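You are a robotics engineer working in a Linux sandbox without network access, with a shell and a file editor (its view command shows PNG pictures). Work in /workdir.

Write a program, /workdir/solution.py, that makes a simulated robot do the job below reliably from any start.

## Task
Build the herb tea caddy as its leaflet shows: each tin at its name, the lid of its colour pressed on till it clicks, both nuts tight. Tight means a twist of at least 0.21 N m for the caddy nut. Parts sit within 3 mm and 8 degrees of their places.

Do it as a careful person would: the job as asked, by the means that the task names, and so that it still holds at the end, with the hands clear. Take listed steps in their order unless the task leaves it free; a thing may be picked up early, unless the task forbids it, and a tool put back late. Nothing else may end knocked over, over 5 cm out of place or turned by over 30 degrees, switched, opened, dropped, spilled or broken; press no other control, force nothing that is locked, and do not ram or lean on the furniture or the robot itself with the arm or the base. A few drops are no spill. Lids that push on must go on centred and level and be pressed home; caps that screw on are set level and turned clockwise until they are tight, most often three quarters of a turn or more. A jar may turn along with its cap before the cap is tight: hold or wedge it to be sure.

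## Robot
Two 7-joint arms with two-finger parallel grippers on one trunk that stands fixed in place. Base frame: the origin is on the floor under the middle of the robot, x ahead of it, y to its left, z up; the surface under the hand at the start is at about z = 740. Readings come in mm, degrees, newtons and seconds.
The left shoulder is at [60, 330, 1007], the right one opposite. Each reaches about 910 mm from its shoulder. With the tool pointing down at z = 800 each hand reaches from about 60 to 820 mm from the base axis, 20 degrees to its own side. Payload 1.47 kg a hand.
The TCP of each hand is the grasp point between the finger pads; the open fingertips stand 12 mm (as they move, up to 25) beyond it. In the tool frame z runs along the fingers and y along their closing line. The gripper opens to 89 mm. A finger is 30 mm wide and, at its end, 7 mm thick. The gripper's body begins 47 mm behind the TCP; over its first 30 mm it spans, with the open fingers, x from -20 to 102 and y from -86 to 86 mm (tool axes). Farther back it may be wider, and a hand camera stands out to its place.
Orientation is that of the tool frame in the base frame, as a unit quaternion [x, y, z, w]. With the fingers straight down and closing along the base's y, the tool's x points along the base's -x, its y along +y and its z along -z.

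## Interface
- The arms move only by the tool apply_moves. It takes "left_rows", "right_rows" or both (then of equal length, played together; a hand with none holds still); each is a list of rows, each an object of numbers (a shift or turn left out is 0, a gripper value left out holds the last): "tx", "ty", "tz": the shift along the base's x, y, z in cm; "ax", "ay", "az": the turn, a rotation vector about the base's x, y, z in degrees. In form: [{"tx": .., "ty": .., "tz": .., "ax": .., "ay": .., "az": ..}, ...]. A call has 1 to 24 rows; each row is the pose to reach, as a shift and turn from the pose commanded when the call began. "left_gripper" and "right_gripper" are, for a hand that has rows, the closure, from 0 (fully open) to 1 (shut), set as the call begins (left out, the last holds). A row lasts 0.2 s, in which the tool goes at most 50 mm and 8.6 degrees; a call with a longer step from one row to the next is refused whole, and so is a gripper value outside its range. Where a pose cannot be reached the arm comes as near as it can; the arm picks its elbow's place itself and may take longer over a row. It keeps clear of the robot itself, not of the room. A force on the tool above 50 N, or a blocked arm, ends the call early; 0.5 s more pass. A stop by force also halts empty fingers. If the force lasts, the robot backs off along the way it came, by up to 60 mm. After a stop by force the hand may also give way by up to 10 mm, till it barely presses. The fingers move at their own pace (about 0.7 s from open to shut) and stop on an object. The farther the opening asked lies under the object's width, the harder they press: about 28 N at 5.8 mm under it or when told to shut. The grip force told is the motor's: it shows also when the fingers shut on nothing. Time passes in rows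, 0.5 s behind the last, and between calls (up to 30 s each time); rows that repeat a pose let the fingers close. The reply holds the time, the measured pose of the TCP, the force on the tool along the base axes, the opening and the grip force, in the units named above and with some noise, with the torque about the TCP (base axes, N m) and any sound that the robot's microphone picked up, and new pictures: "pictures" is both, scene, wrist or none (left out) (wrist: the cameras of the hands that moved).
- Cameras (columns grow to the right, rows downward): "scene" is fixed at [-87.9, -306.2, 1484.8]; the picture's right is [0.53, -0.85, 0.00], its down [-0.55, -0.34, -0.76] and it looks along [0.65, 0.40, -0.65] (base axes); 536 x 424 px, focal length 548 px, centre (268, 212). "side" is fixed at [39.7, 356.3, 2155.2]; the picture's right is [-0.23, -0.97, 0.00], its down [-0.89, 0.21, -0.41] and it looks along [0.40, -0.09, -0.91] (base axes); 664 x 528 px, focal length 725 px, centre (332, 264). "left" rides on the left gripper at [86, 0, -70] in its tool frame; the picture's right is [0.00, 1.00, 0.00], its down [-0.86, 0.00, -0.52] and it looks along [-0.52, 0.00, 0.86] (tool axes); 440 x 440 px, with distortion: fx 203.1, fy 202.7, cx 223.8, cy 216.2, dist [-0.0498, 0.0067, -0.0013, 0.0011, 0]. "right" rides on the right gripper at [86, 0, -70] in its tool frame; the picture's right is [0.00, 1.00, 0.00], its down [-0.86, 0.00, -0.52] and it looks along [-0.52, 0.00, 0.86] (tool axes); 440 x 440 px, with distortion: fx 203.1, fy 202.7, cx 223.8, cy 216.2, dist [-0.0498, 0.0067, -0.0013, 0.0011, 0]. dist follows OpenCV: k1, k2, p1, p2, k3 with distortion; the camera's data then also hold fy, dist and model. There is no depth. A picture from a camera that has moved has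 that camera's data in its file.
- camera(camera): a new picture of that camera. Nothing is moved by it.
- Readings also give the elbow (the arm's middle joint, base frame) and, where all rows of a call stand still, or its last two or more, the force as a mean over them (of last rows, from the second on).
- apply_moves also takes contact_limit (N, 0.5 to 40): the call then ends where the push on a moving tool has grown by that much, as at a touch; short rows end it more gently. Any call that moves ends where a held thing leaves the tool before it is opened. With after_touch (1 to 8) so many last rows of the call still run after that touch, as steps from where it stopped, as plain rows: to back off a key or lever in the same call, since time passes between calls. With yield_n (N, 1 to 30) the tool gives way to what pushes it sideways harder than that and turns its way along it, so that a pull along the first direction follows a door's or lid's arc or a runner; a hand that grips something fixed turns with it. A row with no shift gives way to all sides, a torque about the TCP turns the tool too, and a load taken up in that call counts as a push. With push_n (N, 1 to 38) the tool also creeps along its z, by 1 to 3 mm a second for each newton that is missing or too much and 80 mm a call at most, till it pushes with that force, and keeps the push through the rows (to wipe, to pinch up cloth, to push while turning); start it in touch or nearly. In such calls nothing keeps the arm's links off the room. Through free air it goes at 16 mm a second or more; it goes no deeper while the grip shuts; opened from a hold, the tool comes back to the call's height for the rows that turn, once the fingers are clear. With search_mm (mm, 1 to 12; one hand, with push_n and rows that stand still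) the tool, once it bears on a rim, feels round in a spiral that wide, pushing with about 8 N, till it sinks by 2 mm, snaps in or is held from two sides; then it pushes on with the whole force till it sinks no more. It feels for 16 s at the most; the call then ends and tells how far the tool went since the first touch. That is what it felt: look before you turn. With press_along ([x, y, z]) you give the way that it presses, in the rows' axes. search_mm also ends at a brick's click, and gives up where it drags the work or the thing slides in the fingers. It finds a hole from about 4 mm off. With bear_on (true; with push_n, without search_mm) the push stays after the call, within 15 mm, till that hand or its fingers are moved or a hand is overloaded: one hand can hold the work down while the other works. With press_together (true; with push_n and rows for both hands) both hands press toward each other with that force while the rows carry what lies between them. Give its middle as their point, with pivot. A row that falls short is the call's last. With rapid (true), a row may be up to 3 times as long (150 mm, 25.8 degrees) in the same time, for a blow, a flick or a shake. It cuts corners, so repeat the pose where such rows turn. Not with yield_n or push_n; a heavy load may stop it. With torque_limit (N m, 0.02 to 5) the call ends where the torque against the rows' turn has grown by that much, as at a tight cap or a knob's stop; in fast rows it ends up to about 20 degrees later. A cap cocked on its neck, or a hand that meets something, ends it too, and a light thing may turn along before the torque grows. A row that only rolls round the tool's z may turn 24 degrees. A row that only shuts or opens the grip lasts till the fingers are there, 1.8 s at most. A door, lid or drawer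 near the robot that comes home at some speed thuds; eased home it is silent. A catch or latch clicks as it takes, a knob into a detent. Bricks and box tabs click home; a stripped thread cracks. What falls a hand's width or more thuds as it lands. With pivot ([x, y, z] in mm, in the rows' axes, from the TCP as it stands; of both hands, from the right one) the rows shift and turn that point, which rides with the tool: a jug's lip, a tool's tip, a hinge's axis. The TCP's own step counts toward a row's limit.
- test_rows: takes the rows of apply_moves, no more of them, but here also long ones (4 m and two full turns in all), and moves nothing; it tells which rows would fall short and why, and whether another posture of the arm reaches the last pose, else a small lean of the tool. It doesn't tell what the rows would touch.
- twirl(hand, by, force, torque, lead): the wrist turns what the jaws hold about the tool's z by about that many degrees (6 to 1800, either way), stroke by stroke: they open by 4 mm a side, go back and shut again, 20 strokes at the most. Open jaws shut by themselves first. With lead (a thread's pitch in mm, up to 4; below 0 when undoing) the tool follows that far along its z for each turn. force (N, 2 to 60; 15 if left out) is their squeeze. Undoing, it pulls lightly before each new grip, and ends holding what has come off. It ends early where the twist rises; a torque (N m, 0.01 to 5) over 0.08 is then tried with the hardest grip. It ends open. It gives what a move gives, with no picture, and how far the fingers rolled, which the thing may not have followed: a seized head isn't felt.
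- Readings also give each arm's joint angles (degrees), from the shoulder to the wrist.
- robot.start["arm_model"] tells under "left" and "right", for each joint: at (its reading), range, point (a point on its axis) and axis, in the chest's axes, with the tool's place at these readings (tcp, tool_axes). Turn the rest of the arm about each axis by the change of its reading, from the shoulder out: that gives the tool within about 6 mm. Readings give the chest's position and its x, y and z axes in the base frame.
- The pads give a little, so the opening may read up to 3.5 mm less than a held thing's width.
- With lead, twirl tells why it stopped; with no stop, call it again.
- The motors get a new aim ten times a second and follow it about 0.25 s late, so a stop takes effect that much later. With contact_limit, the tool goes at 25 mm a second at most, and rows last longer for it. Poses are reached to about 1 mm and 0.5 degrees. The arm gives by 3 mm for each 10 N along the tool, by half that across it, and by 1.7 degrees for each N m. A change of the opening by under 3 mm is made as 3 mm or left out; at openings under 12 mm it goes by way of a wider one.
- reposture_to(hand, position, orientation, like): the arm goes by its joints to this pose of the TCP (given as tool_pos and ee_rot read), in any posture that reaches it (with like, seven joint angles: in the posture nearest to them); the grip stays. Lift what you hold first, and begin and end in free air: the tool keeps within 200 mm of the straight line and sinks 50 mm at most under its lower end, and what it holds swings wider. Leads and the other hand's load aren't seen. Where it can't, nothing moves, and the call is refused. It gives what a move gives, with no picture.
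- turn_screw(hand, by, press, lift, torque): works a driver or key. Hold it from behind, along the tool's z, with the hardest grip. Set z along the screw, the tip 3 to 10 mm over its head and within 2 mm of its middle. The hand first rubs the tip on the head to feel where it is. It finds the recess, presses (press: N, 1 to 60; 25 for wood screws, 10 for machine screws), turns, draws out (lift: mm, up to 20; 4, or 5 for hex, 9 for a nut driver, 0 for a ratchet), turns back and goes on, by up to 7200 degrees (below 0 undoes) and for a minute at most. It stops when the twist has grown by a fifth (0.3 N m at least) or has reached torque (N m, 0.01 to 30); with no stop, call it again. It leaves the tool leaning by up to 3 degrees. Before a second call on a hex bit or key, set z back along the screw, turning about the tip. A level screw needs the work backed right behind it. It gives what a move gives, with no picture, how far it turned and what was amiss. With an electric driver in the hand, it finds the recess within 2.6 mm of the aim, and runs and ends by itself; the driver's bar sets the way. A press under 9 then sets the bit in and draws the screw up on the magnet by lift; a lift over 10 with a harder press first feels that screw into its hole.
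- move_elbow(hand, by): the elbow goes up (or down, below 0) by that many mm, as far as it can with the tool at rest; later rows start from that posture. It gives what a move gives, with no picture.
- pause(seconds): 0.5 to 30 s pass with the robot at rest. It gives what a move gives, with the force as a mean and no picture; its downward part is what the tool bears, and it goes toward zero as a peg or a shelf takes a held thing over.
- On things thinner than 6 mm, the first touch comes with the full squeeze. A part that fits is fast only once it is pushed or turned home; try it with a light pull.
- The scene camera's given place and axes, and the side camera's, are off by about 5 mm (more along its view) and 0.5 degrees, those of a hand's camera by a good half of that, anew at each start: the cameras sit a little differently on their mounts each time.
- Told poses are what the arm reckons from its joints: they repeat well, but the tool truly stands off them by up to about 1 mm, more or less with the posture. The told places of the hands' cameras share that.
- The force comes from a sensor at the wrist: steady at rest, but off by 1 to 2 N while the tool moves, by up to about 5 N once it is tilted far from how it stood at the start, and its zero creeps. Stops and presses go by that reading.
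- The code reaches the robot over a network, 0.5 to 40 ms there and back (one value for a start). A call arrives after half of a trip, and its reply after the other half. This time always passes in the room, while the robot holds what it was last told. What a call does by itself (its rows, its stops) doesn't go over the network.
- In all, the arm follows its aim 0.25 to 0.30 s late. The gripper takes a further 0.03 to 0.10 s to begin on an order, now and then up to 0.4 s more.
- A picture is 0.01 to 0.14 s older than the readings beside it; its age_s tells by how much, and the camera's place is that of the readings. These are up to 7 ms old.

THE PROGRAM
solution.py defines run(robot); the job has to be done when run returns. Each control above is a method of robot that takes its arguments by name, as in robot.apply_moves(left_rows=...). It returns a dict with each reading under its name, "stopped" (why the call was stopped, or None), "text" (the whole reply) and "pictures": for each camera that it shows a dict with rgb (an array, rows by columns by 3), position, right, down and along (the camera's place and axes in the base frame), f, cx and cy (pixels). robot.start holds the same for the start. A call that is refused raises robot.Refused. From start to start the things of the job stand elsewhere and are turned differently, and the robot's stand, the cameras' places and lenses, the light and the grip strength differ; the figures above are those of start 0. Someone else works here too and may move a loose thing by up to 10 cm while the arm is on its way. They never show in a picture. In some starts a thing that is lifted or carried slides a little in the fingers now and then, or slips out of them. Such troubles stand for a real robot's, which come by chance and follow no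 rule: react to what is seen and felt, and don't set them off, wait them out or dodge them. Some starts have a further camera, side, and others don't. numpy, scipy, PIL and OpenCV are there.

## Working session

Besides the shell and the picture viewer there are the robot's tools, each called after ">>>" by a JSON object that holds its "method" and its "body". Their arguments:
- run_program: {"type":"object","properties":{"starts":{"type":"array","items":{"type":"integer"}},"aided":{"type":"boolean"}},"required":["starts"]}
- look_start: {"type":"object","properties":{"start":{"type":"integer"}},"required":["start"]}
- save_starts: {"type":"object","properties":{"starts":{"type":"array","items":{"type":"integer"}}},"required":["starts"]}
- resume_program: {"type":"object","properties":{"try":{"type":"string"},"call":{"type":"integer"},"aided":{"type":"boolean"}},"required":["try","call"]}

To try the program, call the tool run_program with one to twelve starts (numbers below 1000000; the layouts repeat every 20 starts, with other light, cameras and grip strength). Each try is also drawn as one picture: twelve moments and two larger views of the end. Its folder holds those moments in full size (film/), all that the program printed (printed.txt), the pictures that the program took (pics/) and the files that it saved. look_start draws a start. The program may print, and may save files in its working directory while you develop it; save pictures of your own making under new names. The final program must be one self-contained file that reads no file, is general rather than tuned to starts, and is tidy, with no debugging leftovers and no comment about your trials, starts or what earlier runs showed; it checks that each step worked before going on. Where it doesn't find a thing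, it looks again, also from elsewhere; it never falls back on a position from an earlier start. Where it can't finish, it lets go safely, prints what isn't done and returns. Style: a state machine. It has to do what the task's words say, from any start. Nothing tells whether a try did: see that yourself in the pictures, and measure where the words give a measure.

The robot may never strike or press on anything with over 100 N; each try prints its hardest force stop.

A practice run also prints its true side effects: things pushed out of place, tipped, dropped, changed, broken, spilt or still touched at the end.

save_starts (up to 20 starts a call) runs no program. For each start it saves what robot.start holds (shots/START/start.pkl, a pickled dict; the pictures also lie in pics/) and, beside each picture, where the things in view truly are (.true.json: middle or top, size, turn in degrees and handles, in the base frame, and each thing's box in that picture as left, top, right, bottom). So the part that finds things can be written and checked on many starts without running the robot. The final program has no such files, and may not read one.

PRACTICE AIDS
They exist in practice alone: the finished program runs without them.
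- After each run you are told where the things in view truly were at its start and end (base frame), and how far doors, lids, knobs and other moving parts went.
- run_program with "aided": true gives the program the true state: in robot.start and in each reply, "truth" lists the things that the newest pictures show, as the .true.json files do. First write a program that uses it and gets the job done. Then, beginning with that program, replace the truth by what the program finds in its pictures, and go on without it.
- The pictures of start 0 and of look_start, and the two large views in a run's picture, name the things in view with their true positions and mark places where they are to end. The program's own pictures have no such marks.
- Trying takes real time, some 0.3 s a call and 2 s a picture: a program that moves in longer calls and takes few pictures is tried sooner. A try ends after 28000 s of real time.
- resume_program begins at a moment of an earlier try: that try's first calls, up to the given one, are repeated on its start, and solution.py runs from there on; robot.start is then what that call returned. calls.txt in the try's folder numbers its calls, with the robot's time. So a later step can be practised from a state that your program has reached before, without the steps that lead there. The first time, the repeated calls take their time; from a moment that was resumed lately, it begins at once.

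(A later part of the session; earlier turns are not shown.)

```bash
cd /workdir && cat src/p4_motion.py
```

```text
# ---------------------------------------------------------------- arms

class Trouble(Exception):
    """A step did not go as planned."""


class Lost(Trouble):
    """The part does not lie as it was thought to."""


class Link:
    """The robot and its newest readings."""

    def __init__(self, robot):
        self.robot, self.reply = robot, robot.start

    def ask(self, control, **arguments):
        try:
            return getattr(self.robot, control)(**arguments)
        except self.robot.Refused as refusal:
            raise Trouble(f"{control} was refused: {refusal}") from None

    def act(self, control, **arguments):
        self.reply = self.ask(control, **arguments)
        return self.reply


class Arm:
    """An arm with its hand and camera.

    held is the part in its fingers, hold that part's pose and width its width there. aim is the commanded
    pose, from which the rows of a move count, and rest the force that the wrist reads in free air.
    """

    WRIST, WRIST_OFFSET, STRETCH = 247.0, 76.0, 644.0
    ROWS = 22
    GIVE = 0.5

    def __init__(self, link, name):
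        self.link, self.name, self.side = link, name, 1 if name == "left" else -1
        self.shoulder = link.reply["chest position"] + np.array([60.0, 330.0 * self.side, 0.0])
        pictures = link.reply["pictures"]
        if name not in pictures:
            pictures = link.ask("camera", camera=name)["pictures"]
        self.camera = Camera(pictures[name], self.pose)
        self.held = self.hold = self.width = None
        self.fell_short = False
        self.aim, self.rest = self.pose, self.reading("force")

    def reading(self, key):
        return np.array(self.link.reply[f"{self.name}_{key}"], float)

    @property
    def pose(self):
        return Pose(self.reading("tool_pos"), Rotation.from_quat(self.reading("ee_rot")).as_matrix())

    @property
    def gap(self):
        return float(self.reading("finger_gap"))

    @property
    def square(self):
        """Whether the held part lies flat between the fingers."""
        return self.held.shape.round or self.gap < self.width + 2

    @property
    def load(self):
        return self.reading("force") - self.rest

    @property
    def cramped(self):
        """Whether the upper arm leans back, the wrist is bent over or a joint that rolls is far from its middle."""
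        angles = self.reading("joint angles")
        return (self.fell_short or angles[1] < -20 or (angles[5] < 0 and self.pose.z[2] < -0.7)
                or (np.abs(angles[[0, 2, 4]]) > (120, 120, 150)).any())

    def look(self):
        picture = self.link.ask("camera", camera=self.name)["pictures"][self.name]
        return View(self.camera, picture["rgb"], self.pose, self.gap)

    def radial(self, point):
        return unit((point - self.shoulder) * LEVEL)

    def leaning(self, point, lean):
        """The direction that leans so far from straight down, away from the shoulder."""
        return self.radial(point) * math.sin(math.radians(lean)) - UP * math.cos(math.radians(lean))

    def posed(self, point, way, twist):
        """The tool at this point with its fingers that way. The wrist's stop lies at twist 0 and 360."""
        return Pose(point, swing(-UP, way) @ downward(heading(point - self.shoulder) + twist))

    def twist(self, pose):
        return (heading(swing(pose.z, -UP) @ -pose.x) - heading(pose.p - self.shoulder)) % 360

    def slack(self, pose):
        """How much farther the arm could stretch at this pose."""
        wrist = pose.p - self.WRIST * pose.z - self.shoulder
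        return self.STRETCH - norm(wrist - self.WRIST_OFFSET * unit(wrist - pose.z * (wrist @ pose.z)))

    def reaches(self, pose):
        return (self.slack(pose) > 0 and abs(self.twist(pose) - 180) < 150
                and norm((pose.p - self.shoulder) * LEVEL) > 230)

    def drawn_in(self, pose):
        """The pose, brought toward the shoulder as far as it takes to reach it."""
        return pose.shifted(self.radial(pose.p) * min(0.0, 1.2 * self.slack(pose)))

    def path(self, start, goal):
        """The poses of a straight move that does not take the wrist across its stop."""
        first, last = self.twist(start), self.twist(goal)
        if abs(first - 180) > 150:
            wrist = 180 + self.side * self.reading("joint angles")[6]
            first = wrist + wrap(first - wrist)
        turn = rotvec(swing(start.z, goal.z))

        def between(share):
            return self.posed(start.p + (goal.p - start.p) * share, rot(turn * share) @ start.z,
                              first + (last - first) * share)

        shares = np.linspace(0, 1, 17)
        rows = np.cumsum([0] + [1e-6 + max(norm(b.p - a.p) / 40, norm(rotvec(b.R @ a.R.T)) / 7)
                                for a, b in itertools.pairwise(map(between, shares))])
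        steps = np.linspace(0, rows[-1], 1 + math.ceil(rows[-1]))
        return [between(share) for share in np.interp(steps[1:], rows, shares)]

    def rows(self, poses):
        steps = [[*(pose.p - self.aim.p) / 10, *rotvec(pose.R @ self.aim.R.T)] for pose in poses]
        return [dict(zip(("tx", "ty", "tz", "ax", "ay", "az"), map(float, step))) for step in steps]

    def play(self, poses, gap=None, free=False, **options):
        """Move through the poses. Tells whether a limit given in the options ended the move.

        A move that ends in free air shows where the aim truly lies and what the wrist reads unloaded.
        """
        if gap is not None:
            options[f"{self.name}_gripper"] = float(np.clip(1 - gap / FULL_GAP, 0, 1))
        for first in range(0, len(poses), self.ROWS):
            way = [self.aim] + poses[first:first + self.ROWS]
            stopped = self.link.act("apply_moves", **{f"{self.name}_rows": self.rows(way[1:])}, **options)["stopped"]
            self.aim, pose = way[-1], self.pose
            if stopped:
                passed = [a.toward(b, k / 8) for a, b in itertools.pairwise(way) for k in range(9)]
                self.aim = pose if "the measured one" in stopped else min(passed, key=pose.apart)
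            elif free:
                self.aim = self.aim.toward(pose, 0.25 if self.aim.apart(pose) < 2 else 1.0)
                self.rest = self.reading("force")
            elif "push_n" in options:
                self.aim = self.aim.at_height(pose.p[2] - self.GIVE * self.load[2])
            if self.held:
                self.held.pose = pose @ self.hold
                if gap is None and self.gap < self.width - 5:
                    raise Trouble(f"the {self.held.name} left the fingers")
            if stopped and ("asked" in stopped or "search_mm" in options):
                return True
            if stopped:
                raise Trouble(stopped)
        return False

    def move(self, goal, gap=None):
        """Go straight to a goal in free air."""
        for _ in range(3):
            self.play(self.path(self.aim, goal) + [goal], gap, free=True)
            if self.pose.apart(goal) < 2:
                return
        if self.pose.apart(goal) > 6:
            self.fell_short = True
            raise Trouble(f"the {self.name} arm fell short")

    def unfold(self):
        """Go from the parking place to a posture in which all joints have room, if there is a way."""
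        ready = self.posed(self.shoulder + [520, 0, 0], -UP, 180)
        with contextlib.suppress(Trouble):
            self.link.act("move_elbow", hand=self.name, by=300)
            self.link.act("reposture_to", hand=self.name, position=ready.p.tolist(), like=[0, 20, 0, 95, 0, 65, 0],
                          orientation=Rotation.from_matrix(ready.R).as_quat().tolist())
        self.aim, self.fell_short = self.pose, False

    def withdraw(self, way, far):
        """Draw the hand that way into free air, gently at first."""
        self.play([self.aim.shifted(way * min(far, d)) for d in (4, 10, 20, 35, 52, far, far)], free=True)

    def feel(self, goal, limit, step=2.5):
        """Go slowly toward the goal. Tells whether a touch ended the move."""
        count = math.ceil(self.aim.apart(goal) / step + 0.01)
        return self.play([self.aim.toward(goal, (k + 1) / count) for k in range(count)], contact_limit=limit)

    def bear_down(self, poses, push, **options):
        """Go through the poses at whatever height keeps up the push."""
        self.play([pose.at_height(self.aim.p[2]) for pose in poses], push_n=push, press_along=[0, 0, -1], **options)

    def grip(self, gap):
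        """Set the opening and wait till the fingers stand still."""
        self.play([self.aim] * 2, gap)
        for _ in range(2):
            if abs(self.gap - gap) < 3.5 or self.reading("finger_force") > 12:
                return
            self.play([self.aim] * 3, gap)

    def wrench(self, torque):
        """Turn what lies between the fingers a little. Tells whether it has withstood the torque."""
        text = self.link.act("twirl", hand=self.name, by=20, force=40, torque=torque)["text"]
        self.aim = self.pose
        return "rose to the torque" in text
```

```bash
cd /workdir && sed -n 1,290p src/p5_plan.py
```

```text
# ---------------------------------------------------------------- the parts and the scene

AREA = ((330, -560), (1000, 860))
BACK_AREA = ((680, -330), (1100, 680))
MARGIN = 15.0
APPROACH = 70.0
STROKE = 27.0
MEETING = np.array([560.0, 0.0, 880.0])


@dataclass(frozen=True)
class Handling:
    """How a kind of part is taken and put in. Lengths are in mm, angles in degrees, forces in N."""

    depth: float                    # of the fingertips below its top
    release: float                  # the opening beyond its width when it is let go
    hover: float                    # above its place, for the last look
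    touch: float                    # the push that counts as a touch
    wiggle: tuple                   # shift, turn and push with which it feels its way in
    held: tuple = HELD_FAST         # how far its pose in the fingers may be off
    short: float = 2.8              # how far above its place the hand may stop
    sink: float = 0                 # how far it still has to go down once it has been put in
    spins: tuple = (0, 180)         # the turns in which it fits its place
    leans: tuple = (0, -8, 8)       # of the fingers about their closing line
    rolls: tuple = (0,)             # of the fingers about its length
    offsets: tuple = (0,)           # of the fingers along its length


ANY_SPIN = tuple(range(0, 360, 15))
LONG_DIVIDER = Handling(18, 12, 60, 3, (2.2, 0.6, 2), short=16, rolls=(0, -5, 5), offsets=(0, -57, 57))
CROSS_DIVIDER = Handling(12, 12, 48, 3, (2.2, 0.8, 2), sink=12.5, rolls=(0, -5, 5))
TIN = Handling(19, 5.5, 70, 3, (4.0, 0, 2), HELD_LOOSELY, short=10, spins=ANY_SPIN)
LID = Handling(11, 5, 34, 2.5, (2.5, 0, 1.5), HELD_LOOSELY, spins=ANY_SPIN)
HANDLE = Handling(18, 16, 44, 3, (2.2, 0.5, 2), short=10, rolls=(0, -7, 7, -14, 14, -21, 21), offsets=(0, -15, 15))
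NUT = Handling(10.4, 7, 26, 2.5, (3.0, 0, 6), HELD_LEVEL, short=3.5, sink=6, leans=(0,))
LID_SET, LID_HOME = 7.3, 6.2


class Part(Thing):
    """place is where it belongs and seat where it has been put, both in the box's frame.

    shunned has the poses at which taking it or setting it down has failed. A part that had to be
    searched for after a trouble is disturbed: it may have fallen over.
    """

    def __init__(self, name, shape, handling, place, tin=None):
        super().__init__(name, shape)
        self.handling, self.place, self.tin = handling, place, tin
        self.seat = None
        self.done = self.disturbed = False
        self.troubles = 0
        self.shunned = []


def leaflet_parts():
    """The parts in the order of the leaflet."""
    parts = [Part("long divider", divider_shape(89.5, (-30, 30)), LONG_DIVIDER, Pose((0, 0, -0.5)))]
    parts += [Part(f"{which} cross divider", divider_shape(59.5, ()), CROSS_DIVIDER, Pose((x, 0, -0.5), spin(90)))
              for which, x in (("first", 30), ("second", -30))]
    tins = {colour: Part(f"{colour} tin", tin_shape(colour), TIN, Pose((*cell, 60 - BOX_DEPTH)))
            for colour, cell in CELLS.items()}
    parts += tins.values()
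    parts += [Part(f"{colour} lid", lid_shape(colour), LID, tin.place.shifted(UP * LID_SET), tin)
              for colour, tin in tins.items()]
    parts.append(Part("handle", handle_shape(), HANDLE, Pose((0, 0, FOOT_TOP + 76))))
    parts += [Part(f"{which} nut", nut_shape(), NUT, Pose((x, 0, FOOT_TOP + 14)))
              for which, x in (("first", STUD_X), ("second", -STUD_X))]
    return parts


def around(point, reach):
    """The piece of the table's area round the point."""
    centre = np.clip(point[:2], *AREA)
    return np.clip([centre - reach, centre + reach], *AREA)


class Scene:
    """What is known of the things on the table. hands has the other hand while a part is handed over."""

    def __init__(self):
        self.box = Thing("box", box_shape())
        self.leaflet = Thing("leaflet", leaflet_shape())
        self.mats = [Thing("mat", mat_shape(160, 139)), Thing("mat", mat_shape(158, 128))]
        self.table = Thing("table", Shape([block(2000, 2000, (-400, 0))]), Pose(UP * TABLE))
        self.stands, self.hands = [], []
        self.parts = leaflet_parts()

    @property
    def next_part(self):
        return next((part for part in self.parts if not part.done), None)

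    def of_kind(self, *kinds):
        return [part for part in self.parts if any(part.handling is kind for kind in kinds)]

    def others(self, thing=None):
        """The things that may hide this one."""
        return [t for t in (self.box, self.leaflet, *self.parts, *self.hands) if t.pose and t is not thing]

    def loose(self, part):
        """The other parts that stand about."""
        return [other for other in self.parts if other.pose and not other.seat and other is not part]

    def obstacles(self, thing=None):
        return self.others(thing) + [t for t in (self.table, *self.mats, *self.stands) if t.pose]

    def floor(self, points):
        """The height of the table or mat under each point, and how far off the next mat's edge is."""
        heights, margins = np.full(points.shape[:-1], TABLE), np.full(points.shape[:-1], math.inf)
        for mat in (mat for mat in self.mats if mat.pose):
            outside = (np.abs(mat.pose.into(points)[..., :2]) - mat.shape.solids[0].half[:2]).max(-1)
            heights[outside < -3] += mat.shape.height
            margins = np.minimum(margins, np.abs(outside))
        return heights, margins

    def settle(self, part):
        """A part that is seen about on the table or a mat rests on it."""
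        skin = part.surface()[0]
        above = (skin[:, 2] - self.floor(skin)[0]).min()
        if -12 < above < 5:
            part.pose = part.pose.shifted(-UP * above)

    def find(self, thing, views, area=AREA, fallen=False, least=FOUND):
        """Search the views for the thing; for a fallen one also in and on the box. Tells whether it is there."""
        others = self.others(thing) + [mat for mat in self.mats if thing in self.mats and mat.pose]
        search, best, enough = Search(thing, views, others, area, fallen), (0.0, None), SURE
        floors = [(search, 6 if thing.shape.width else 0)]
        if fallen:
            on_box, enough = Search(thing, views, others, around(self.box.pose.p, 160), True, True), 1.5 * SURE
            best = on_box.tried([self.box.pose @ part.place for part in self.of_kind(thing.handling)], LOOSE)
            floors += [(search, 23), (on_box, 50), (on_box, 28), (on_box, 74), (on_box, 13), (search, 72)]
        for search, height in floors:
            if best[0] < enough:
                best = max(best, search.best(TABLE + height, enough), key=first_item)
        if best[0] > least:
            thing.pose, thing.views = best[1], list(views)
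        return best[0] > least

    def find_near(self, part, views, centre):
        """Search for the part round the centre, and then for those that it may have knocked out of place."""
        area = around(centre, 230)
        moved = {other: other.pose for other in self.loose(part)
                 if norm((other.middle - centre) * LEVEL) < 130 and merit(other, views, self.others(other)) < LIKELY}
        for other in moved:
            other.pose = None
        found = self.find(part, views, area, part.disturbed, LIKELY)
        for other, pose in moved.items():
            other.disturbed |= self.find(other, views, around(pose.p, 120), True, SURE)
            other.pose = other.pose or pose
        return found

    def try_flipped(self, part, views):
        """Take the part as lying the other way round if that fits the views clearly better."""
        trial, others = part.at(part.flipped), self.others(part)
        if part.handling in (LID, NUT) and abs(part.tilt - 90) > 45:
            better = shows_underside(part, views[-1], others) != (part.tilt > 90)
        elif part.shape.slots:
            better = slots_filled(trial, views) < slots_filled(part, views) - 0.1
        else:
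            fit([trial], views, others, RESTING, COARSE)
            better = merit(trial, views, others) > 1.15 * merit(part, views, others)
        if better:
            part.pose = trial.pose

    def refit(self, thing, views, slack, starts=(), axes=np.eye(3), enough=SURE, least=FOUND):
        """Fit the thing anew, from other starts too till the merit is enough. Tells whether the last view shows it.

        A fit that strays far counts only if it is clearly better than the pose that was known.
        """
        others, best = self.others(thing), (0.0, thing.pose)

        def rated(pose):
            edges, colours = evidence(thing.at(pose), views[-1:], others)
            return edges * (0.45 + 0.55 * colours), pose

        for start in (thing.pose, *starts):
            trial = thing.at(start)
            fit([trial], views, others, slack, COARSE, axes)
            best = max(best, rated(trial.pose), key=first_item)
            if best[0] > enough:
                break
        if norm(best[1].p - thing.pose.p) > 3 and rated(thing.pose)[0] > 0.9 * best[0]:
            best = rated(thing.pose)
        if best[0] > least:
            thing.pose = best[1]
        return best[0] > least

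    def stand_box(self):
        """The box stands level on the table."""
        self.box.pose = Pose(self.box.pose.p, spin(heading(self.box.pose.x))).at_height(TABLE + BOX_HEIGHT)
        return self.box.pose

    def track_box(self, views):
        """Follow the box, with all that sits in it. Tells whether it is about where it was."""
        pose = self.stand_box()
        starts = [pose.shifted(spin(a)[:, 0] * 6) for a in range(0, 360, 90)]
        starts += [pose.turned(spin(3 * s)) for s in SIGNS]
        seen = self.refit(self.box, views, SLIDING, starts)
        self.carry_along()
        return seen

    def carry_along(self):
        for part in self.parts:
            if part.seat:
                part.pose = self.box.pose @ part.seat

    def target(self, part):
        """Where the hand has to put the part. A lid goes onto its tin as that stands."""
        if part.tin:
            return self.box.pose @ Pose(part.tin.seat.p).at_height(part.place.p[2])
        return self.box.pose @ part.place.shifted(UP * part.handling.sink)

    def placing(self, part, hold, target):
        """The tool's pose with the part on the target, or a little over it if the fingertips come down first."""
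        tool = target @ hold.inverse()
        short = self.floor(target.p[None])[0][0] + 1 - hand(tool, part.shape.width).bottom
        return tool.shifted(UP * np.clip(short, 0, 7))

    def rooms(self, movers, obstacles, most):
        return np.array([min(mover.clearance(thing, most) for mover in movers) for thing in obstacles])

    def crowding(self, movers, part):
        """A cost that grows as the movers come near things other than the part."""
        rooms = self.rooms(movers, self.obstacles(part), 8.0)
        if rooms.min() < -1:
            return math.inf
        return float(((8 - rooms) ** 2).sum() / 4 + 40 * np.maximum(0, 1.5 - rooms).sum())

    def route(self, arm, goal, gap):
        """The poses of the lowest way to the goal that keeps the hand and its load clear."""
        start, obstacles = arm.aim, self.obstacles(arm.held)

        def movers(tool):
            return [hand(tool, gap)] + ([arm.held.at(tool @ arm.hold)] if arm.held else [])

        def room(tool):
            return self.rooms(movers(tool), obstacles, MARGIN).min()

        def raised(tool, level):
            return arm.drawn_in(tool.shifted(UP * max(0, level - min(m.bottom for m in movers(tool)))))

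        ends = [(tool, room(tool)) for tool in (start, goal)]
        for height in (105, 150, 210, 290):
            stops = [start, raised(start, TABLE + height), raised(goal, TABLE + height), goal]
            poses = [pose for a, b in itertools.pairwise(stops) if a.apart(b) > 1 for pose in arm.path(a, b) + [b]]
            halves = [Pose((a.p + b.p) / 2, b.R) for a, b in itertools.pairwise(poses) if norm(a.p - b.p) > 20]
            if all(room(tool) > min(MARGIN, *(at + 0.15 * tool.apart(end) for end, at in ends)) - 1.5
                   for tool in poses + halves):
                return poses
        raise Trouble("there is no clear way")


# ---------------------------------------------------------------- planning grips and moves

class Grip(Pose):
    """The tool's pose in a part's frame, and the width that the fingers find there."""

    def __init__(self, pose, width):
        super().__init__(pose.p, pose.R)
        self.width = width


@dataclass
class Plan:
    """How to move a part. With a spot it is only brought there, to be taken anew."""

    arm: Arm
    grip: Grip
    gap: float      # the opening on the way to the part
    cost: float
    spot: Pose = None


def centred(part, hold, square=True):
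    """The part's pose in the tool's frame once the fingers have shut on it, square or corner to corner."""
    if square and abs(hold.z[1]) < 0.6:
        z = unit(hold.z * [1, 0, 1])
        y = np.array([0, 1 if part.shape.round or hold.y[1] > 0 else -1, 0])
        hold = Pose(hold.p, np.array([cross(y, z), y, z]).T)
    return hold.shifted(-hold.out(part.shape.solids[0].pose.p) * [0, 1, 0])


def grip_at(width, depth, beyond, lean, offset=0.0, roll=0.0):
    """The grip with the fingertips so far beyond a point at that depth."""
    axes = rot((roll, 0, 0)) @ rot((0, lean, 0)) @ downward(0)
    return Grip(Pose(np.array([offset, 0, -depth]) + axes[:, 2] * (beyond - tip_length(width)), axes), width)


def top_grip(part, lean, offset=0.0, roll=0.0):
```

```bash
cd /workdir && sed -n 290,520p src/p5_plan.py
```

```text
def top_grip(part, lean, offset=0.0, roll=0.0):
    beyond = 6 - 15 * abs(math.tan(math.radians(lean)))
    return grip_at(part.shape.width, part.handling.depth - 6, beyond, lean, offset, roll)


def standing_grips(part):
    """Grips with which the part can be stood on the table, with their costs."""
    width = part.shape.width
    if part.handling is TIN:
        return [(lean ** 2 / 100 + extra, grip_at(width, depth, 8, lean))
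                for lean in range(-56, 57, 8) for depth, extra in ((28, 0), (15, 8))]
    grips = [(lean ** 2 / 30, top_grip(part, lean)) for lean in range(-16, 17, 8)]
    return grips + [(20, grip_at(width, 2, 1.2, s * 45)) for s in SIGNS if part.shape.round and part.tilt > 30]


def end_grips(part):
    """Grips by the two ends of a lying tin, with their costs."""
    length = part.shape.height
    return [(0, grip_at(length, length / 2, 8, 0, roll=s * 90)) for s in SIGNS if part.handling is TIN]


def by_ends(part, hold):
    return part.handling is TIN and abs(hold.z[1]) > 0.6


def low_grips(part):
    """Grips that leave the part's top free for the other hand, with their costs."""
    shape, leans = part.shape, (0, -8, 8)
    if not shape.round:
        length, thickness, depth = shape.solids[0].half
        slope = math.radians(part.tilt - 90)
        beyond = thickness * math.cos(slope) + depth * abs(math.sin(slope)) - 1.5
        return [(3 * abs(lean) + abs(abs(offset) - 50) / 3,
                 grip_at(2 * depth, depth, beyond - abs(lean) / 4, lean, offset, s * part.tilt))
                for lean in leans for s in SIGNS for offset in np.linspace(12 - length, length - 12, 15)]
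    width, beyond = (16, 4) if part.handling is NUT else (shape.width, part.handling.depth)
    grips = [(abs(lean), grip_at(width, shape.height, beyond - abs(lean) / 4, 180 + lean)) for lean in leans]
    if part.handling is TIN:
        grips += [(abs(lean), grip_at(width, 46, 10 - max(0, lean - 8) / 8, s * (90 + lean)))
                  for s in SIGNS for lean in range(-8, 49, 8)]
    return grips


def all_round(part, grip):
    return [Grip(Pose(R=spin(yaw)) @ grip, grip.width) for yaw in (ANY_SPIN if part.shape.round else (0, 180))]


def strain(arm, tool):
    """A cost that grows toward the ends of the arm's reach and of the wrist's twist."""
    if not all(arm.reaches(tool.shifted(way * APPROACH)) for way in (0, UP, -tool.z)):
        return math.inf
    return (abs(arm.twist(tool) - 180) / 75) ** 3 + max(0, 12 - arm.slack(tool)) / 2


class Planner:
    def __init__(self, scene, worker, helper):
        self.scene, self.worker, self.helper = scene, worker, helper

    def plan(self, part):
        """Put the part in directly, stand it elsewhere first, hand it to the other arm or lay it down nearer."""
        if self.worker.held or self.helper.held:
            taker = self.helper if self.worker.held else self.worker
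            return self.best_grip(part, [(cost, taker, grip) for cost, grip in self.taking_grips(part)])
        return (self.direct(part) or self.relay(part, standing_grips(part)) or self.hand_over(part)
                or self.relay(part, end_grips(part)))

    def blocker(self, part, plan):
        """A loose part that can be taken, and that leaves the fingers too little room at the next part."""
        if part is not self.scene.next_part or self.worker.held or self.helper.held:
            return None
        needs, least = (hand(part.pose @ plan.grip, plan.gap), 2.5) if plan else (part, 30.0)
        loose = self.scene.loose(part)
        rooms = self.scene.rooms([needs], loose, least)
        return next((loose[k] for k in np.argsort(rooms) if rooms[k] < least and self.plan(loose[k])), None)

    @staticmethod
    def slant(part, grip):
        """A cost that grows as the fingers point away from straight down."""
        return angle(part.pose.R @ grip.z, -UP) ** 2 / 100

    @staticmethod
    def taking_grips(part):
        return [(abs(offset), grip) for offset in ((0,) if part.shape.round else range(-48, 49, 12))
                for grip in all_round(part, top_grip(part, 0, offset))]

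    def best_grip(self, part, choices):
        """The cheapest of these (cost, arm, grip) that finds room at the part."""
        rated = []
        for cost, arm, grip in choices:
            tool = part.pose @ grip
            cost += strain(arm, tool) + 25 * sum(tool.apart(tried) < 25 for tried in part.shunned)
            rated += [(cost + extra, arm, grip, grip.width + more) for more, extra in ((20, 0), (12, 6), (7, 16))]
        best, least = None, math.inf
        for cost, arm, grip, gap in sorted(rated, key=first_item):
            if cost >= least:
                break
            tool = part.pose @ grip
            hands = [hand(tool, grip.width)] + [hand(tool.shifted(-tool.z * back), gap) for back in (0, 30)]
            cost += self.scene.crowding(hands, part)
            if cost < least:
                best, least = Plan(arm, grip, gap, cost), cost
        return best

    def meeting(self, giver, part):
        """The pose in which the giver's hand best holds out the part for the other to take it by its top."""
        taker, own = self.helper if giver is self.worker else self.worker, giver.hold.inverse()
        rated = []
        for cost, grip in self.taking_grips(part):
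            room = hand(grip, grip.width + 12).clearance(hand(own, giver.width), 8.0)
            facing = swing(own.z - grip.z, [0, -giver.side, 0])
            for turn, rise in itertools.product(range(0, 360, 15), (0, 40, 80, 120)) if room > -1 else ():
                pose = Pose(MEETING + UP * rise, rot((0, turn, 0)) @ facing)
                giving, taking = pose @ own, pose @ grip
                upward = (giving.z + taking.z) @ [-0.5, 0, 1] - (giving.x + taking.x)[2] / 4
                effort = strain(giver, giving) + strain(taker, taking) + 10 * upward + rise / 10
                rated.append((cost - room + effort, pose, grip))
        for cost, pose, grip in sorted(rated, key=first_item):
            movers = [part.at(pose), hand(pose @ own, FULL_GAP), hand(pose @ grip, FULL_GAP)]
            if cost < math.inf and self.scene.rooms(movers, self.scene.obstacles(part), 40.0).min() > 30:
                return pose @ own
        raise Trouble("it cannot be handed over")

    def setting(self, arm, part, hold, target):
        """The cheapest way to set the held part on the target: its cost and the turn of the part."""
        upright, best = self.scene.placing(part, hold, target), (math.inf, None)
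        drop = (upright @ hold).p[2] - target.p[2]
        gap = FULL_GAP if by_ends(part, hold) else part.shape.width + part.handling.release
        for turn in part.handling.spins:
            tool = upright.turned(spin(turn), part.at(target).middle)
            swings = [tool.turned(spin(s * STROKE)) for s in SIGNS] if part.handling is NUT else []
            cost = 20 * drop + max(strain(arm, pose) for pose in [tool, *swings])
            cost += norm(tool.z * LEVEL) * angle(tool.z * LEVEL, arm.radial(tool.p)) / 10
            if cost < best[0]:
                cost += self.scene.crowding([hand(tool, gap)], part)
                best = min(best, (cost, turn), key=first_item)
        return best

    def direct(self, part):
        """A grip with which the working arm can put the part into the box."""
        way, choices = part.handling, []
        if part.tilt > 30 or part is not self.scene.next_part:
            return None
        for lean, offset in itertools.product(way.leans, way.offsets):
            hold = top_grip(part, lean, offset).inverse()
            cost = self.setting(self.worker, part, hold, self.scene.target(part))[0]
            cost += abs(lean) + abs(offset)
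            choices += [(cost + 1.5 * abs(roll), self.worker, grip) for roll in way.rolls
                        for grip in all_round(part, top_grip(part, lean, offset, roll))]
        return self.best_grip(part, choices)

    def hand_over(self, part):
        """A grip with which an arm can hold the part out to the other one."""
        return self.best_grip(part, [
            (cost + extra + self.slant(part, turned), arm, turned) for cost, grip in low_grips(part)
            for turned in all_round(part, grip) for arm, extra in ((self.helper, 0), (self.worker, 40))
            if self.slant(part, turned) < 25])

    def relay(self, part, grips):
        """One of the grips, and a spot where either arm sets the part down for the working arm to take it."""
        plans = [self.best_grip(part, [(cost + self.slant(part, turned), arm, turned)
                                       for turned in all_round(part, grip) if self.slant(part, turned) < 40])
                 for cost, grip in grips for arm in (self.worker, self.helper)]
        best, least = None, math.inf
        for plan in sorted(filter(None, plans), key=lambda plan: plan.cost)[:10]:
            if plan.cost + 5 < least:
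                cost, plan.spot = self.spot(plan.arm, part, centred(part, plan.grip.inverse()))
                if plan.cost + cost < least:
                    best, least = plan, plan.cost + cost
        return best

    def free_ground(self, part):
        """Places and turns between the mats' outer edges, and the room round the part if it stands level there."""
        scene, cell = self.scene, 10
        length, radius = part.shape.skin.max(0)[:2]
        bounds = np.vstack([t.surface()[1] for t in (scene.box, *scene.mats) if t.pose])
        low, high = bounds.min(0)[:2] + radius, bounds.max(0)[:2] - radius
        places = np.stack(np.meshgrid(*map(np.arange, low, high, (cell, cell)), [0.0]), -1)[:, :, 0]
        places[..., 2], margins = scene.floor(places)
        rooms = [t.distance(places + UP * z) for t in scene.others(part) + scene.stands for z in (8, 40)]
        rooms = (np.min(rooms, axis=0) - radius) * (margins > radius + 10)
        found, reach = [], round((length - radius) / cell)
        for yaw in range(0, 180, 30) if reach else (0,):
            spine, end = np.zeros([2 * reach + 1] * 2, np.uint8), np.round(spin(yaw)[:2, 0] * reach).astype(int)
            cv2.line(spine, (reach - end).tolist(), (reach + end).tolist(), 1)
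            along = cv2.erode(rooms, spine, borderValue=0)
            found.append(np.dstack([places, np.full(rooms.shape, yaw), along]).reshape(-1, 5))
        found = np.vstack(found)
        return found[:, :3], found[:, 3], found[:, 4]

    def spot(self, arm, part, hold):
        """The cost and the pose of the best spot for this arm to set the part on."""
        lie, axes = Pose(UP * part.shape.height), downward(0) @ hold.R
        if by_ends(part, hold):
            lie = Pose((UP * part.shape.width + axes[:, 2] * part.shape.height) / 2, axes)
        places, yaws, rooms = self.free_ground(part)
        far, near = (np.linalg.norm((places - a.shoulder) * LEVEL, axis=1) for a in (self.worker, arm))
        costs = np.maximum(0, far - 650) + np.maximum(0, near - 650) / 4 + 1.5 * np.maximum(0, 45 - rooms)
        costs += np.maximum(0, places[:, 0].min() + 80 - places[:, 0]) / 4
        costs += sum(50 * (np.linalg.norm((places - tried.p) * LEVEL, axis=1) < 60) for tried in part.shunned)
        costs[(rooms < 8) | (far > 700)] = math.inf
        best = (math.inf, None)
        for _ in range(12):
            k = np.argmin(costs + 0.02 * np.linalg.norm(places - part.pose.p, axis=1))
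            if costs[k] + 3 >= best[0]:
                break
            pose = Pose(places[k], spin(yaws[k])) @ lie
            cost, turn = self.setting(arm, part, hold, pose)
            if costs[k] + cost < best[0]:
                best = (costs[k] + cost, pose.turned(spin(turn), part.at(pose).middle))
            costs[np.linalg.norm(places - places[k], axis=1) < 30] = math.inf
        return best

    def box_in_reach(self, box):
        points = box.out([(s * STUD_X, 0, 45) for s in SIGNS] + [(*cell, 45) for cell in CELLS.values()])
        return all(self.worker.slack(Pose(p + UP * APPROACH, downward(0))) > 3 for p in points)

    def box_shift(self):
        """The least move of the box that brings all its places within the working arm's reach."""
        scene = self.scene
        box, inward = scene.box.pose, -self.worker.radial(scene.box.pose.p)
        loose = [t for t in scene.obstacles(scene.box) if t is not scene.table and not getattr(t, "seat", None)]
        least = min(4.0, scene.rooms([scene.box], loose, 4.0).min()) - 0.5
        moves = itertools.product(range(10, 150, 5), range(-60, 61, 20), (0, -8, 8, -16, 16))
        for far, side, turn in sorted(moves, key=lambda m: m[0] + abs(m[1]) / 20 + abs(m[2])):
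            shift = spin(side) @ inward
            way = [box.turned(spin(turn * s)).shifted(shift * far * s) for s in (0.25, 0.5, 0.75, 1)]
            if (self.box_in_reach(way[-1].shifted(-inward * 5))
                    and scene.rooms([scene.box.at(pose) for pose in way], loose, 4.0).min() > least):
                return way[-1]
        raise Trouble("the box is out of reach and has no room to be moved")
```

```bash
cd /workdir && sed -n 1,330p src/p6_job.py
```

```text
# ---------------------------------------------------------------- the job

# Where the cameras stand for a look over the table, as the left arm takes them; mirrored for the right.
LOOKOUTS = {"left": ((500, 570, 1080), (660, 580, 1110), (540, 420, 1100), (640, 280, 1130),
                     (480, 230, 1080), (560, 80, 1110)),
            "right": ((470, -10, 1080), (660, -30, 1130), (560, -140, 1080), (680, -230, 1110),
                      (470, -280, 1080))}
MOST_TROUBLES = 8
HARDEST_PRESS = 45.0
TIGHT = 0.3
MOST_STROKES = 60


def axis_offset(yielded, middle):
    """Where a nut's axis lies from the tool's middle pose, given how the hand has yielded after a stroke."""
    before, after = (middle.turned(spin(s * STROKE)).x[:2] for s in (1, -1))
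    offset = np.linalg.solve(np.eye(2) - np.outer(after, before), yielded[:2])
    return np.append(offset, 0) / max(1.0, norm(offset) / 2)


class Job:
    """The state machine. Each state does one step, checks it and returns the next state."""

    def __init__(self, robot):
        self.link = Link(robot)
        self.left, self.right = Arm(self.link, "left"), Arm(self.link, "right")
        self.scene = Scene()
        self.planner = Planner(self.scene, self.left, self.right)
        self.arm, self.part, self.plan = self.left, self.scene.parts[0], None
        self.turn, self.middle = 0, None
        self.surveyed = self.inspected = self.lost = False
        self.last_seen = None
        self.visits = collections.Counter()

    def run(self, state):
        while state:
            self.visits[self.part, state.__name__] += 1
            try:
                if state == self.pick and self.visits[self.part, "pick"] > MOST_TROUBLES + 3:
                    raise Trouble("it has been taken up too often")
                state = state()
            except Trouble as trouble:
                print(f"{self.part.name}: {trouble}")
                self.part.troubles += 1
                self.lost = isinstance(trouble, Lost)
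                if self.part.troubles > MOST_TROUBLES + 2:
                    break
                state = self.recover if self.part.troubles <= MOST_TROUBLES else self.give_up
        missing = [part.name for part in self.scene.parts if not part.done]
        print("Not done: " + ", ".join(missing) if missing else "The caddy is built.")

    # ------------------------------------------------------------ moves and looks that states share

    @property
    def other(self):
        return self.right if self.arm is self.left else self.left

    def go(self, goal, gap=None):
        """Go to the goal by a clear way."""
        arm = self.arm
        arm.play(self.scene.route(arm, goal, max(arm.gap, gap or 0)), gap, free=True)
        if arm.pose.apart(goal) > 3:
            arm.move(goal)

    def park(self):
        self.go(self.arm.posed(np.array([300.0, 520.0 * self.arm.side, 1060.0]), -UP, 180))

    def travel(self, goal, gap=None):
        """Go to the goal in a posture that is fit for work there."""
        if self.arm.cramped:
            self.park()
            self.arm.unfold()
        self.go(goal, gap)

    def use(self, arm):
        """Go on with this arm. The other one is parked, unless it holds out a part."""
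        if arm is not self.arm:
            other = self.arm
            if not other.held:
                self.scene.hands = [hand(arm.pose, arm.gap)] if arm.held else []
                self.park()
            self.scene.hands = [hand(other.pose, other.gap)] if other.held else []
            self.arm = arm

    def look_at(self, point, height, twist, back=0):
        """A view from about that height, with the tool pointing at the point or standing so far back from it."""
        arm = self.arm
        for lean in range(0, 41, 8):
            way = arm.leaning(point, lean)
            tool = arm.posed(point - way * height, way, twist) @ Pose((back, 0, 0))
            if arm.slack(tool) > 0:
                break
        self.travel(arm.drawn_in(tool), None if arm.held else FULL_GAP)
        return arm.look()

    def look_over_table(self, shift=(0, 0, 0)):
        views = {}
        for arm in (self.right, self.left):
            self.use(arm)
            self.park()
            for lens in np.add(LOOKOUTS[arm.name], shift):
                tool = arm.posed(lens, arm.leaning(lens, 31), 180)
                self.go(arm.drawn_in(tool.shifted(-tool.R @ arm.camera.mount.p)), FULL_GAP)
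                views.setdefault(arm, []).append(arm.look())
            if not self.surveyed:
                arm.camera.take_balance([view.rgb for view in views[arm]])
        return views[self.right] + views[self.left]

    def follow_box(self, view):
        """Keep track of the box. Tells whether it was still about where it had been."""
        scene = self.scene
        if scene.track_box([view]):
            return True
        print("The box is not where it was.")
        centre = scene.box.pose.p
        seats = [part for part in scene.parts if part.seat]
        for height in (230, 300):
            views = [self.look_at(centre, height, twist) for twist in (80, 180, 280)]
            for part in seats:
                part.pose = None
            found = scene.find(scene.box, views, around(centre, 300))
            scene.carry_along()
            if found and scene.track_box(views):
                return False
        raise Trouble("the box is not to be seen")

    def off_centre(self, part):
        """Whether it is worth while to slide this tin or lid toward the middle of its cell."""
        return norm((part.seat.p - part.place.p) * LEVEL) > 1.7 and self.visits[part, "centre"] < 3

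    def goal(self):
        """The tool's pose with the held part in its place."""
        target = self.plan.spot or self.scene.target(self.part).turned(spin(self.turn))
        return self.scene.placing(self.part, self.arm.hold, target)

    def sight(self, view):
        """Correct the loose part's pose by a new view. Tells whether it shows there."""
        part, scene = self.part, self.scene
        if self.other.held:
            return scene.refit(part, [view], HELD_OUT)
        if len(part.views) > 2:
            may_lean = part.disturbed or part.handling in (TIN, LID) and part.tilt < 45
            scene.refit(part, part.views + [view], LOOSE if may_lean else RESTING)
        scene.settle(part)
        before = part.pose
        starts = [before.shifted(spin(a)[:, 0] * 7) for a in range(0, 360, 60)]
        if not scene.refit(part, [view], SLIDING, starts, least=FOUND if part.shape.round else LIKELY):
            return False
        part.views = part.views + [view] if part.views and norm(part.pose.p - before.p) < 3 else []
        return True

    def let_go(self, gap, back):
        arm = self.arm
        arm.held = None
        arm.grip(gap)
        arm.withdraw(-arm.pose.z, back)

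    def back_off(self):
        """Open the fingers if they press, and draw the hand up clear of all things."""
        arm = self.arm
        if arm.reading("finger_force") > 12:
            arm.grip(min(FULL_GAP, arm.gap + 8))
        back = APPROACH if self.scene.hands else max(0, TABLE + 120 - hand(arm.pose, arm.gap).bottom)
        arm.move(arm.drawn_in(arm.aim.shifted(-arm.pose.z * back)))

    def take_seat(self):
        part = self.part
        seat = self.scene.box.pose.inverse() @ part.pose
        part.seat = Pose(seat.p, spin(heading(seat.x))).at_height(part.place.p[2])
        self.scene.carry_along()

    def fingertips_over(self, top):
        """Bring the shut fingers over this point. Gives the tool's pose with their tips on it."""
        arm = self.arm
        tool = Pose(top + UP * tip_length(0), downward(heading(-arm.pose.x)))
        arm.move(tool.shifted(UP * 25), 0)
        arm.grip(0)
        return tool

    def straddle(self):
        """Bring the open fingers round a round part that sits in the box. Gives the tool's pose."""
        arm, part = self.arm, self.part
        grip = top_grip(part, 0)
        turn = self.planner.setting(arm, part, grip.inverse(), part.pose)[1]
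        if turn is None:
            raise Trouble("there is no room for the fingers")
        self.travel((part.pose.turned(spin(turn)) @ grip).shifted(UP * 40), part.shape.width + part.handling.release)
        if not self.follow_box(arm.look()):
            raise Trouble("the box has been moved")
        tool = part.pose.turned(spin(turn)) @ grip
        arm.move(tool.shifted(UP * 30))
        if arm.feel(tool, 4, 4):
            raise Trouble("the fingers met something on the way down")
        return tool

    def feel_round(self, goal):
        """Bear down on the edge that has caught the part, and go round in a spiral. Tells whether it sank."""
        arm, (reach, turn, push) = self.arm, self.part.handling.wiggle
        sunk = arm.pose.p[2] - 2.5
        arm.bear_down([goal] * 2, push)
        if self.part.handling is NUT:
            if arm.pose.p[2] > sunk:
                arm.bear_down([arm.aim] * 2, 8, search_mm=reach)
            return arm.pose.p[2] < sunk
        for steps in np.arange(1, 43).reshape(-1, 7):
            if arm.pose.p[2] > sunk:
                arm.bear_down([goal.turned(spin(turn * (k / 42) ** 0.5 * math.sin(0.6 * k)))
                               .shifted(spin(52 * k)[:, 0] * reach * (k / 42) ** 0.7) for k in steps], push)
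        return arm.pose.p[2] < sunk

    # ------------------------------------------------------------ states

    def survey(self):
        """Find all things, and find out how the cameras sit on the hands."""
        scene = self.scene
        views = self.look_over_table((0, 15 * self.part.troubles, 10 * self.part.troubles))
        if not scene.find(scene.box, views):
            raise Trouble("the box is not to be seen")
        scene.find(scene.leaflet, views, BACK_AREA)
        close = [self.look_at(scene.box.pose.p, 125, twist) for twist in (180, 290, 60)]
        own = [view for view in views if view.camera is self.left.camera] + close
        scene.stand_box()
        calibrate(self.left.camera, [scene.box], own, SLIDING)
        lids = [lid for lid in scene.of_kind(LID) if scene.find(lid, views)]
        calibrate(self.right.camera, [scene.box] + lids, views + close, LOOSE)
        scene.track_box(own)
        scene.find(scene.leaflet, views, BACK_AREA)
        for lid in lids:
            lid.pose = None
        for thing in scene.of_kind(LID) + scene.of_kind(TIN, HANDLE, LONG_DIVIDER, CROSS_DIVIDER, NUT) + scene.mats:
            scene.find(thing, views + close)
        scene.stands = [Thing("stands", stands_shape(part.shape.solids[0].half[0]), part.pose)
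                        for part in scene.of_kind(LONG_DIVIDER, CROSS_DIVIDER) if part.pose]
        self.surveyed = True
        return self.choose

    def choose(self):
        """Take up the leaflet's next part."""
        if not self.scene.next_part:
            return self.finish
        self.part = self.scene.next_part
        if not self.planner.box_in_reach(self.scene.box.pose):
            return self.fetch_box
        if self.part.handling is HANDLE and not self.inspected:
            return self.inspect
        if self.part.handling is NUT and self.part.seat:
            return self.regain
        return self.locate if self.part.pose else self.search

    def fetch_box(self):
        """Slide the box within reach by its nearer lug."""
        self.use(self.left)
        scene, arm = self.scene, self.arm
        grips = [Pose((s * 121, 0, tip_length(35) - 12), downward(yaw)) for s in SIGNS for yaw in (0, 180)]
        goal = self.planner.box_shift()
        grip = min(grips, key=lambda g: strain(arm, scene.box.pose @ g) + strain(arm, goal @ g))
        self.travel((scene.box.pose @ grip).shifted(UP * APPROACH), 60)
        if self.follow_box(arm.look()):
            tool = scene.box.pose @ grip
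            if arm.feel(tool, 4, 4):
                raise Trouble("the fingers met something at the box")
            arm.grip(0)
            if abs(arm.gap - 35) > 5:
                raise Trouble("the fingers missed the box")
            arm.feel(goal @ grip, 25, 4)
            scene.box.pose = scene.box.pose.turned(spin(heading(arm.pose.x) - heading(tool.x)), tool.p)
            scene.box.pose = scene.box.pose.shifted((arm.pose.p - tool.p) * LEVEL)
            scene.carry_along()
            arm.grip(60)
            arm.withdraw(UP, APPROACH)
            self.follow_box(self.look_at(scene.box.pose.p, 125, arm.twist(arm.pose)))
        if not self.planner.box_in_reach(scene.box.pose):
            raise Trouble("the box is still out of reach")
        return self.choose

    def search(self):
        """Look for the part round where it last was, then all over the table."""
        scene, part = self.scene, self.part
        if part.pose:
            self.last_seen = part.middle
        part.pose, part.seat, part.disturbed, views = None, None, part.troubles > 0, []
        if self.last_seen is not None:
            centre = self.last_seen * LEVEL + UP * (TABLE + 20)
            self.use(min((self.left, self.right), key=lambda arm: norm(centre - arm.shoulder)))
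            views = [self.look_at(centre, 200, twist, 50) for twist in (70, 180, 290)]
            scene.track_box(views)
            if scene.find_near(part, views, centre):
                return self.locate
        self.last_seen = None
        views += self.look_over_table((0, -20 * part.troubles, 10 * part.troubles))
        if scene.find(part, views, AREA, part.disturbed):
            return self.locate
        raise Trouble("it is not to be seen")

    def locate(self):
        """Look at the part from close by and settle how to take it."""
        part = self.part
        for _ in range(3):
            plan = self.plan = self.planner.plan(part)
            if self.visits[part, "make_room"] < 5 and self.planner.blocker(part, plan):
                return self.make_room
            if not plan:
                raise Lost("there is no way to take it")
            self.use(plan.arm)
            before, doubtful = part.pose, part.disturbed or part.tilt > 45
            tool = before @ plan.grip
            if part.tilt > 4 and len(part.views) > 2:
                twist = 180 + wrap(self.arm.twist(tool) - 90, 200)
                part.views = part.views + [self.look_at(part.middle, 120, twist)]
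            self.travel(tool.shifted(-tool.z * APPROACH), plan.gap)
            view = self.arm.look()
            if not self.sight(view):
                raise Lost("it is not where it was")
            if doubtful and not self.other.held and (part.shape.round or part.tilt > 45):
                self.scene.try_flipped(part, part.views[-2:] or [view])
            if part.pose.apart(before) < 5 and self.arm.reaches(part.pose @ plan.grip):
                return self.pick
        raise Lost("it does not show clearly")

    def make_room(self):
        """Turn to the loose part that stands in the way of the fingers, to set it aside."""
        self.part = self.planner.blocker(self.part, self.plan)
        return self.locate

    def pick(self):
        """Go down round the part, look once more, shut the fingers and lift."""
        arm, part, plan = self.arm, self.part, self.plan
        tool = part.pose @ plan.grip
```

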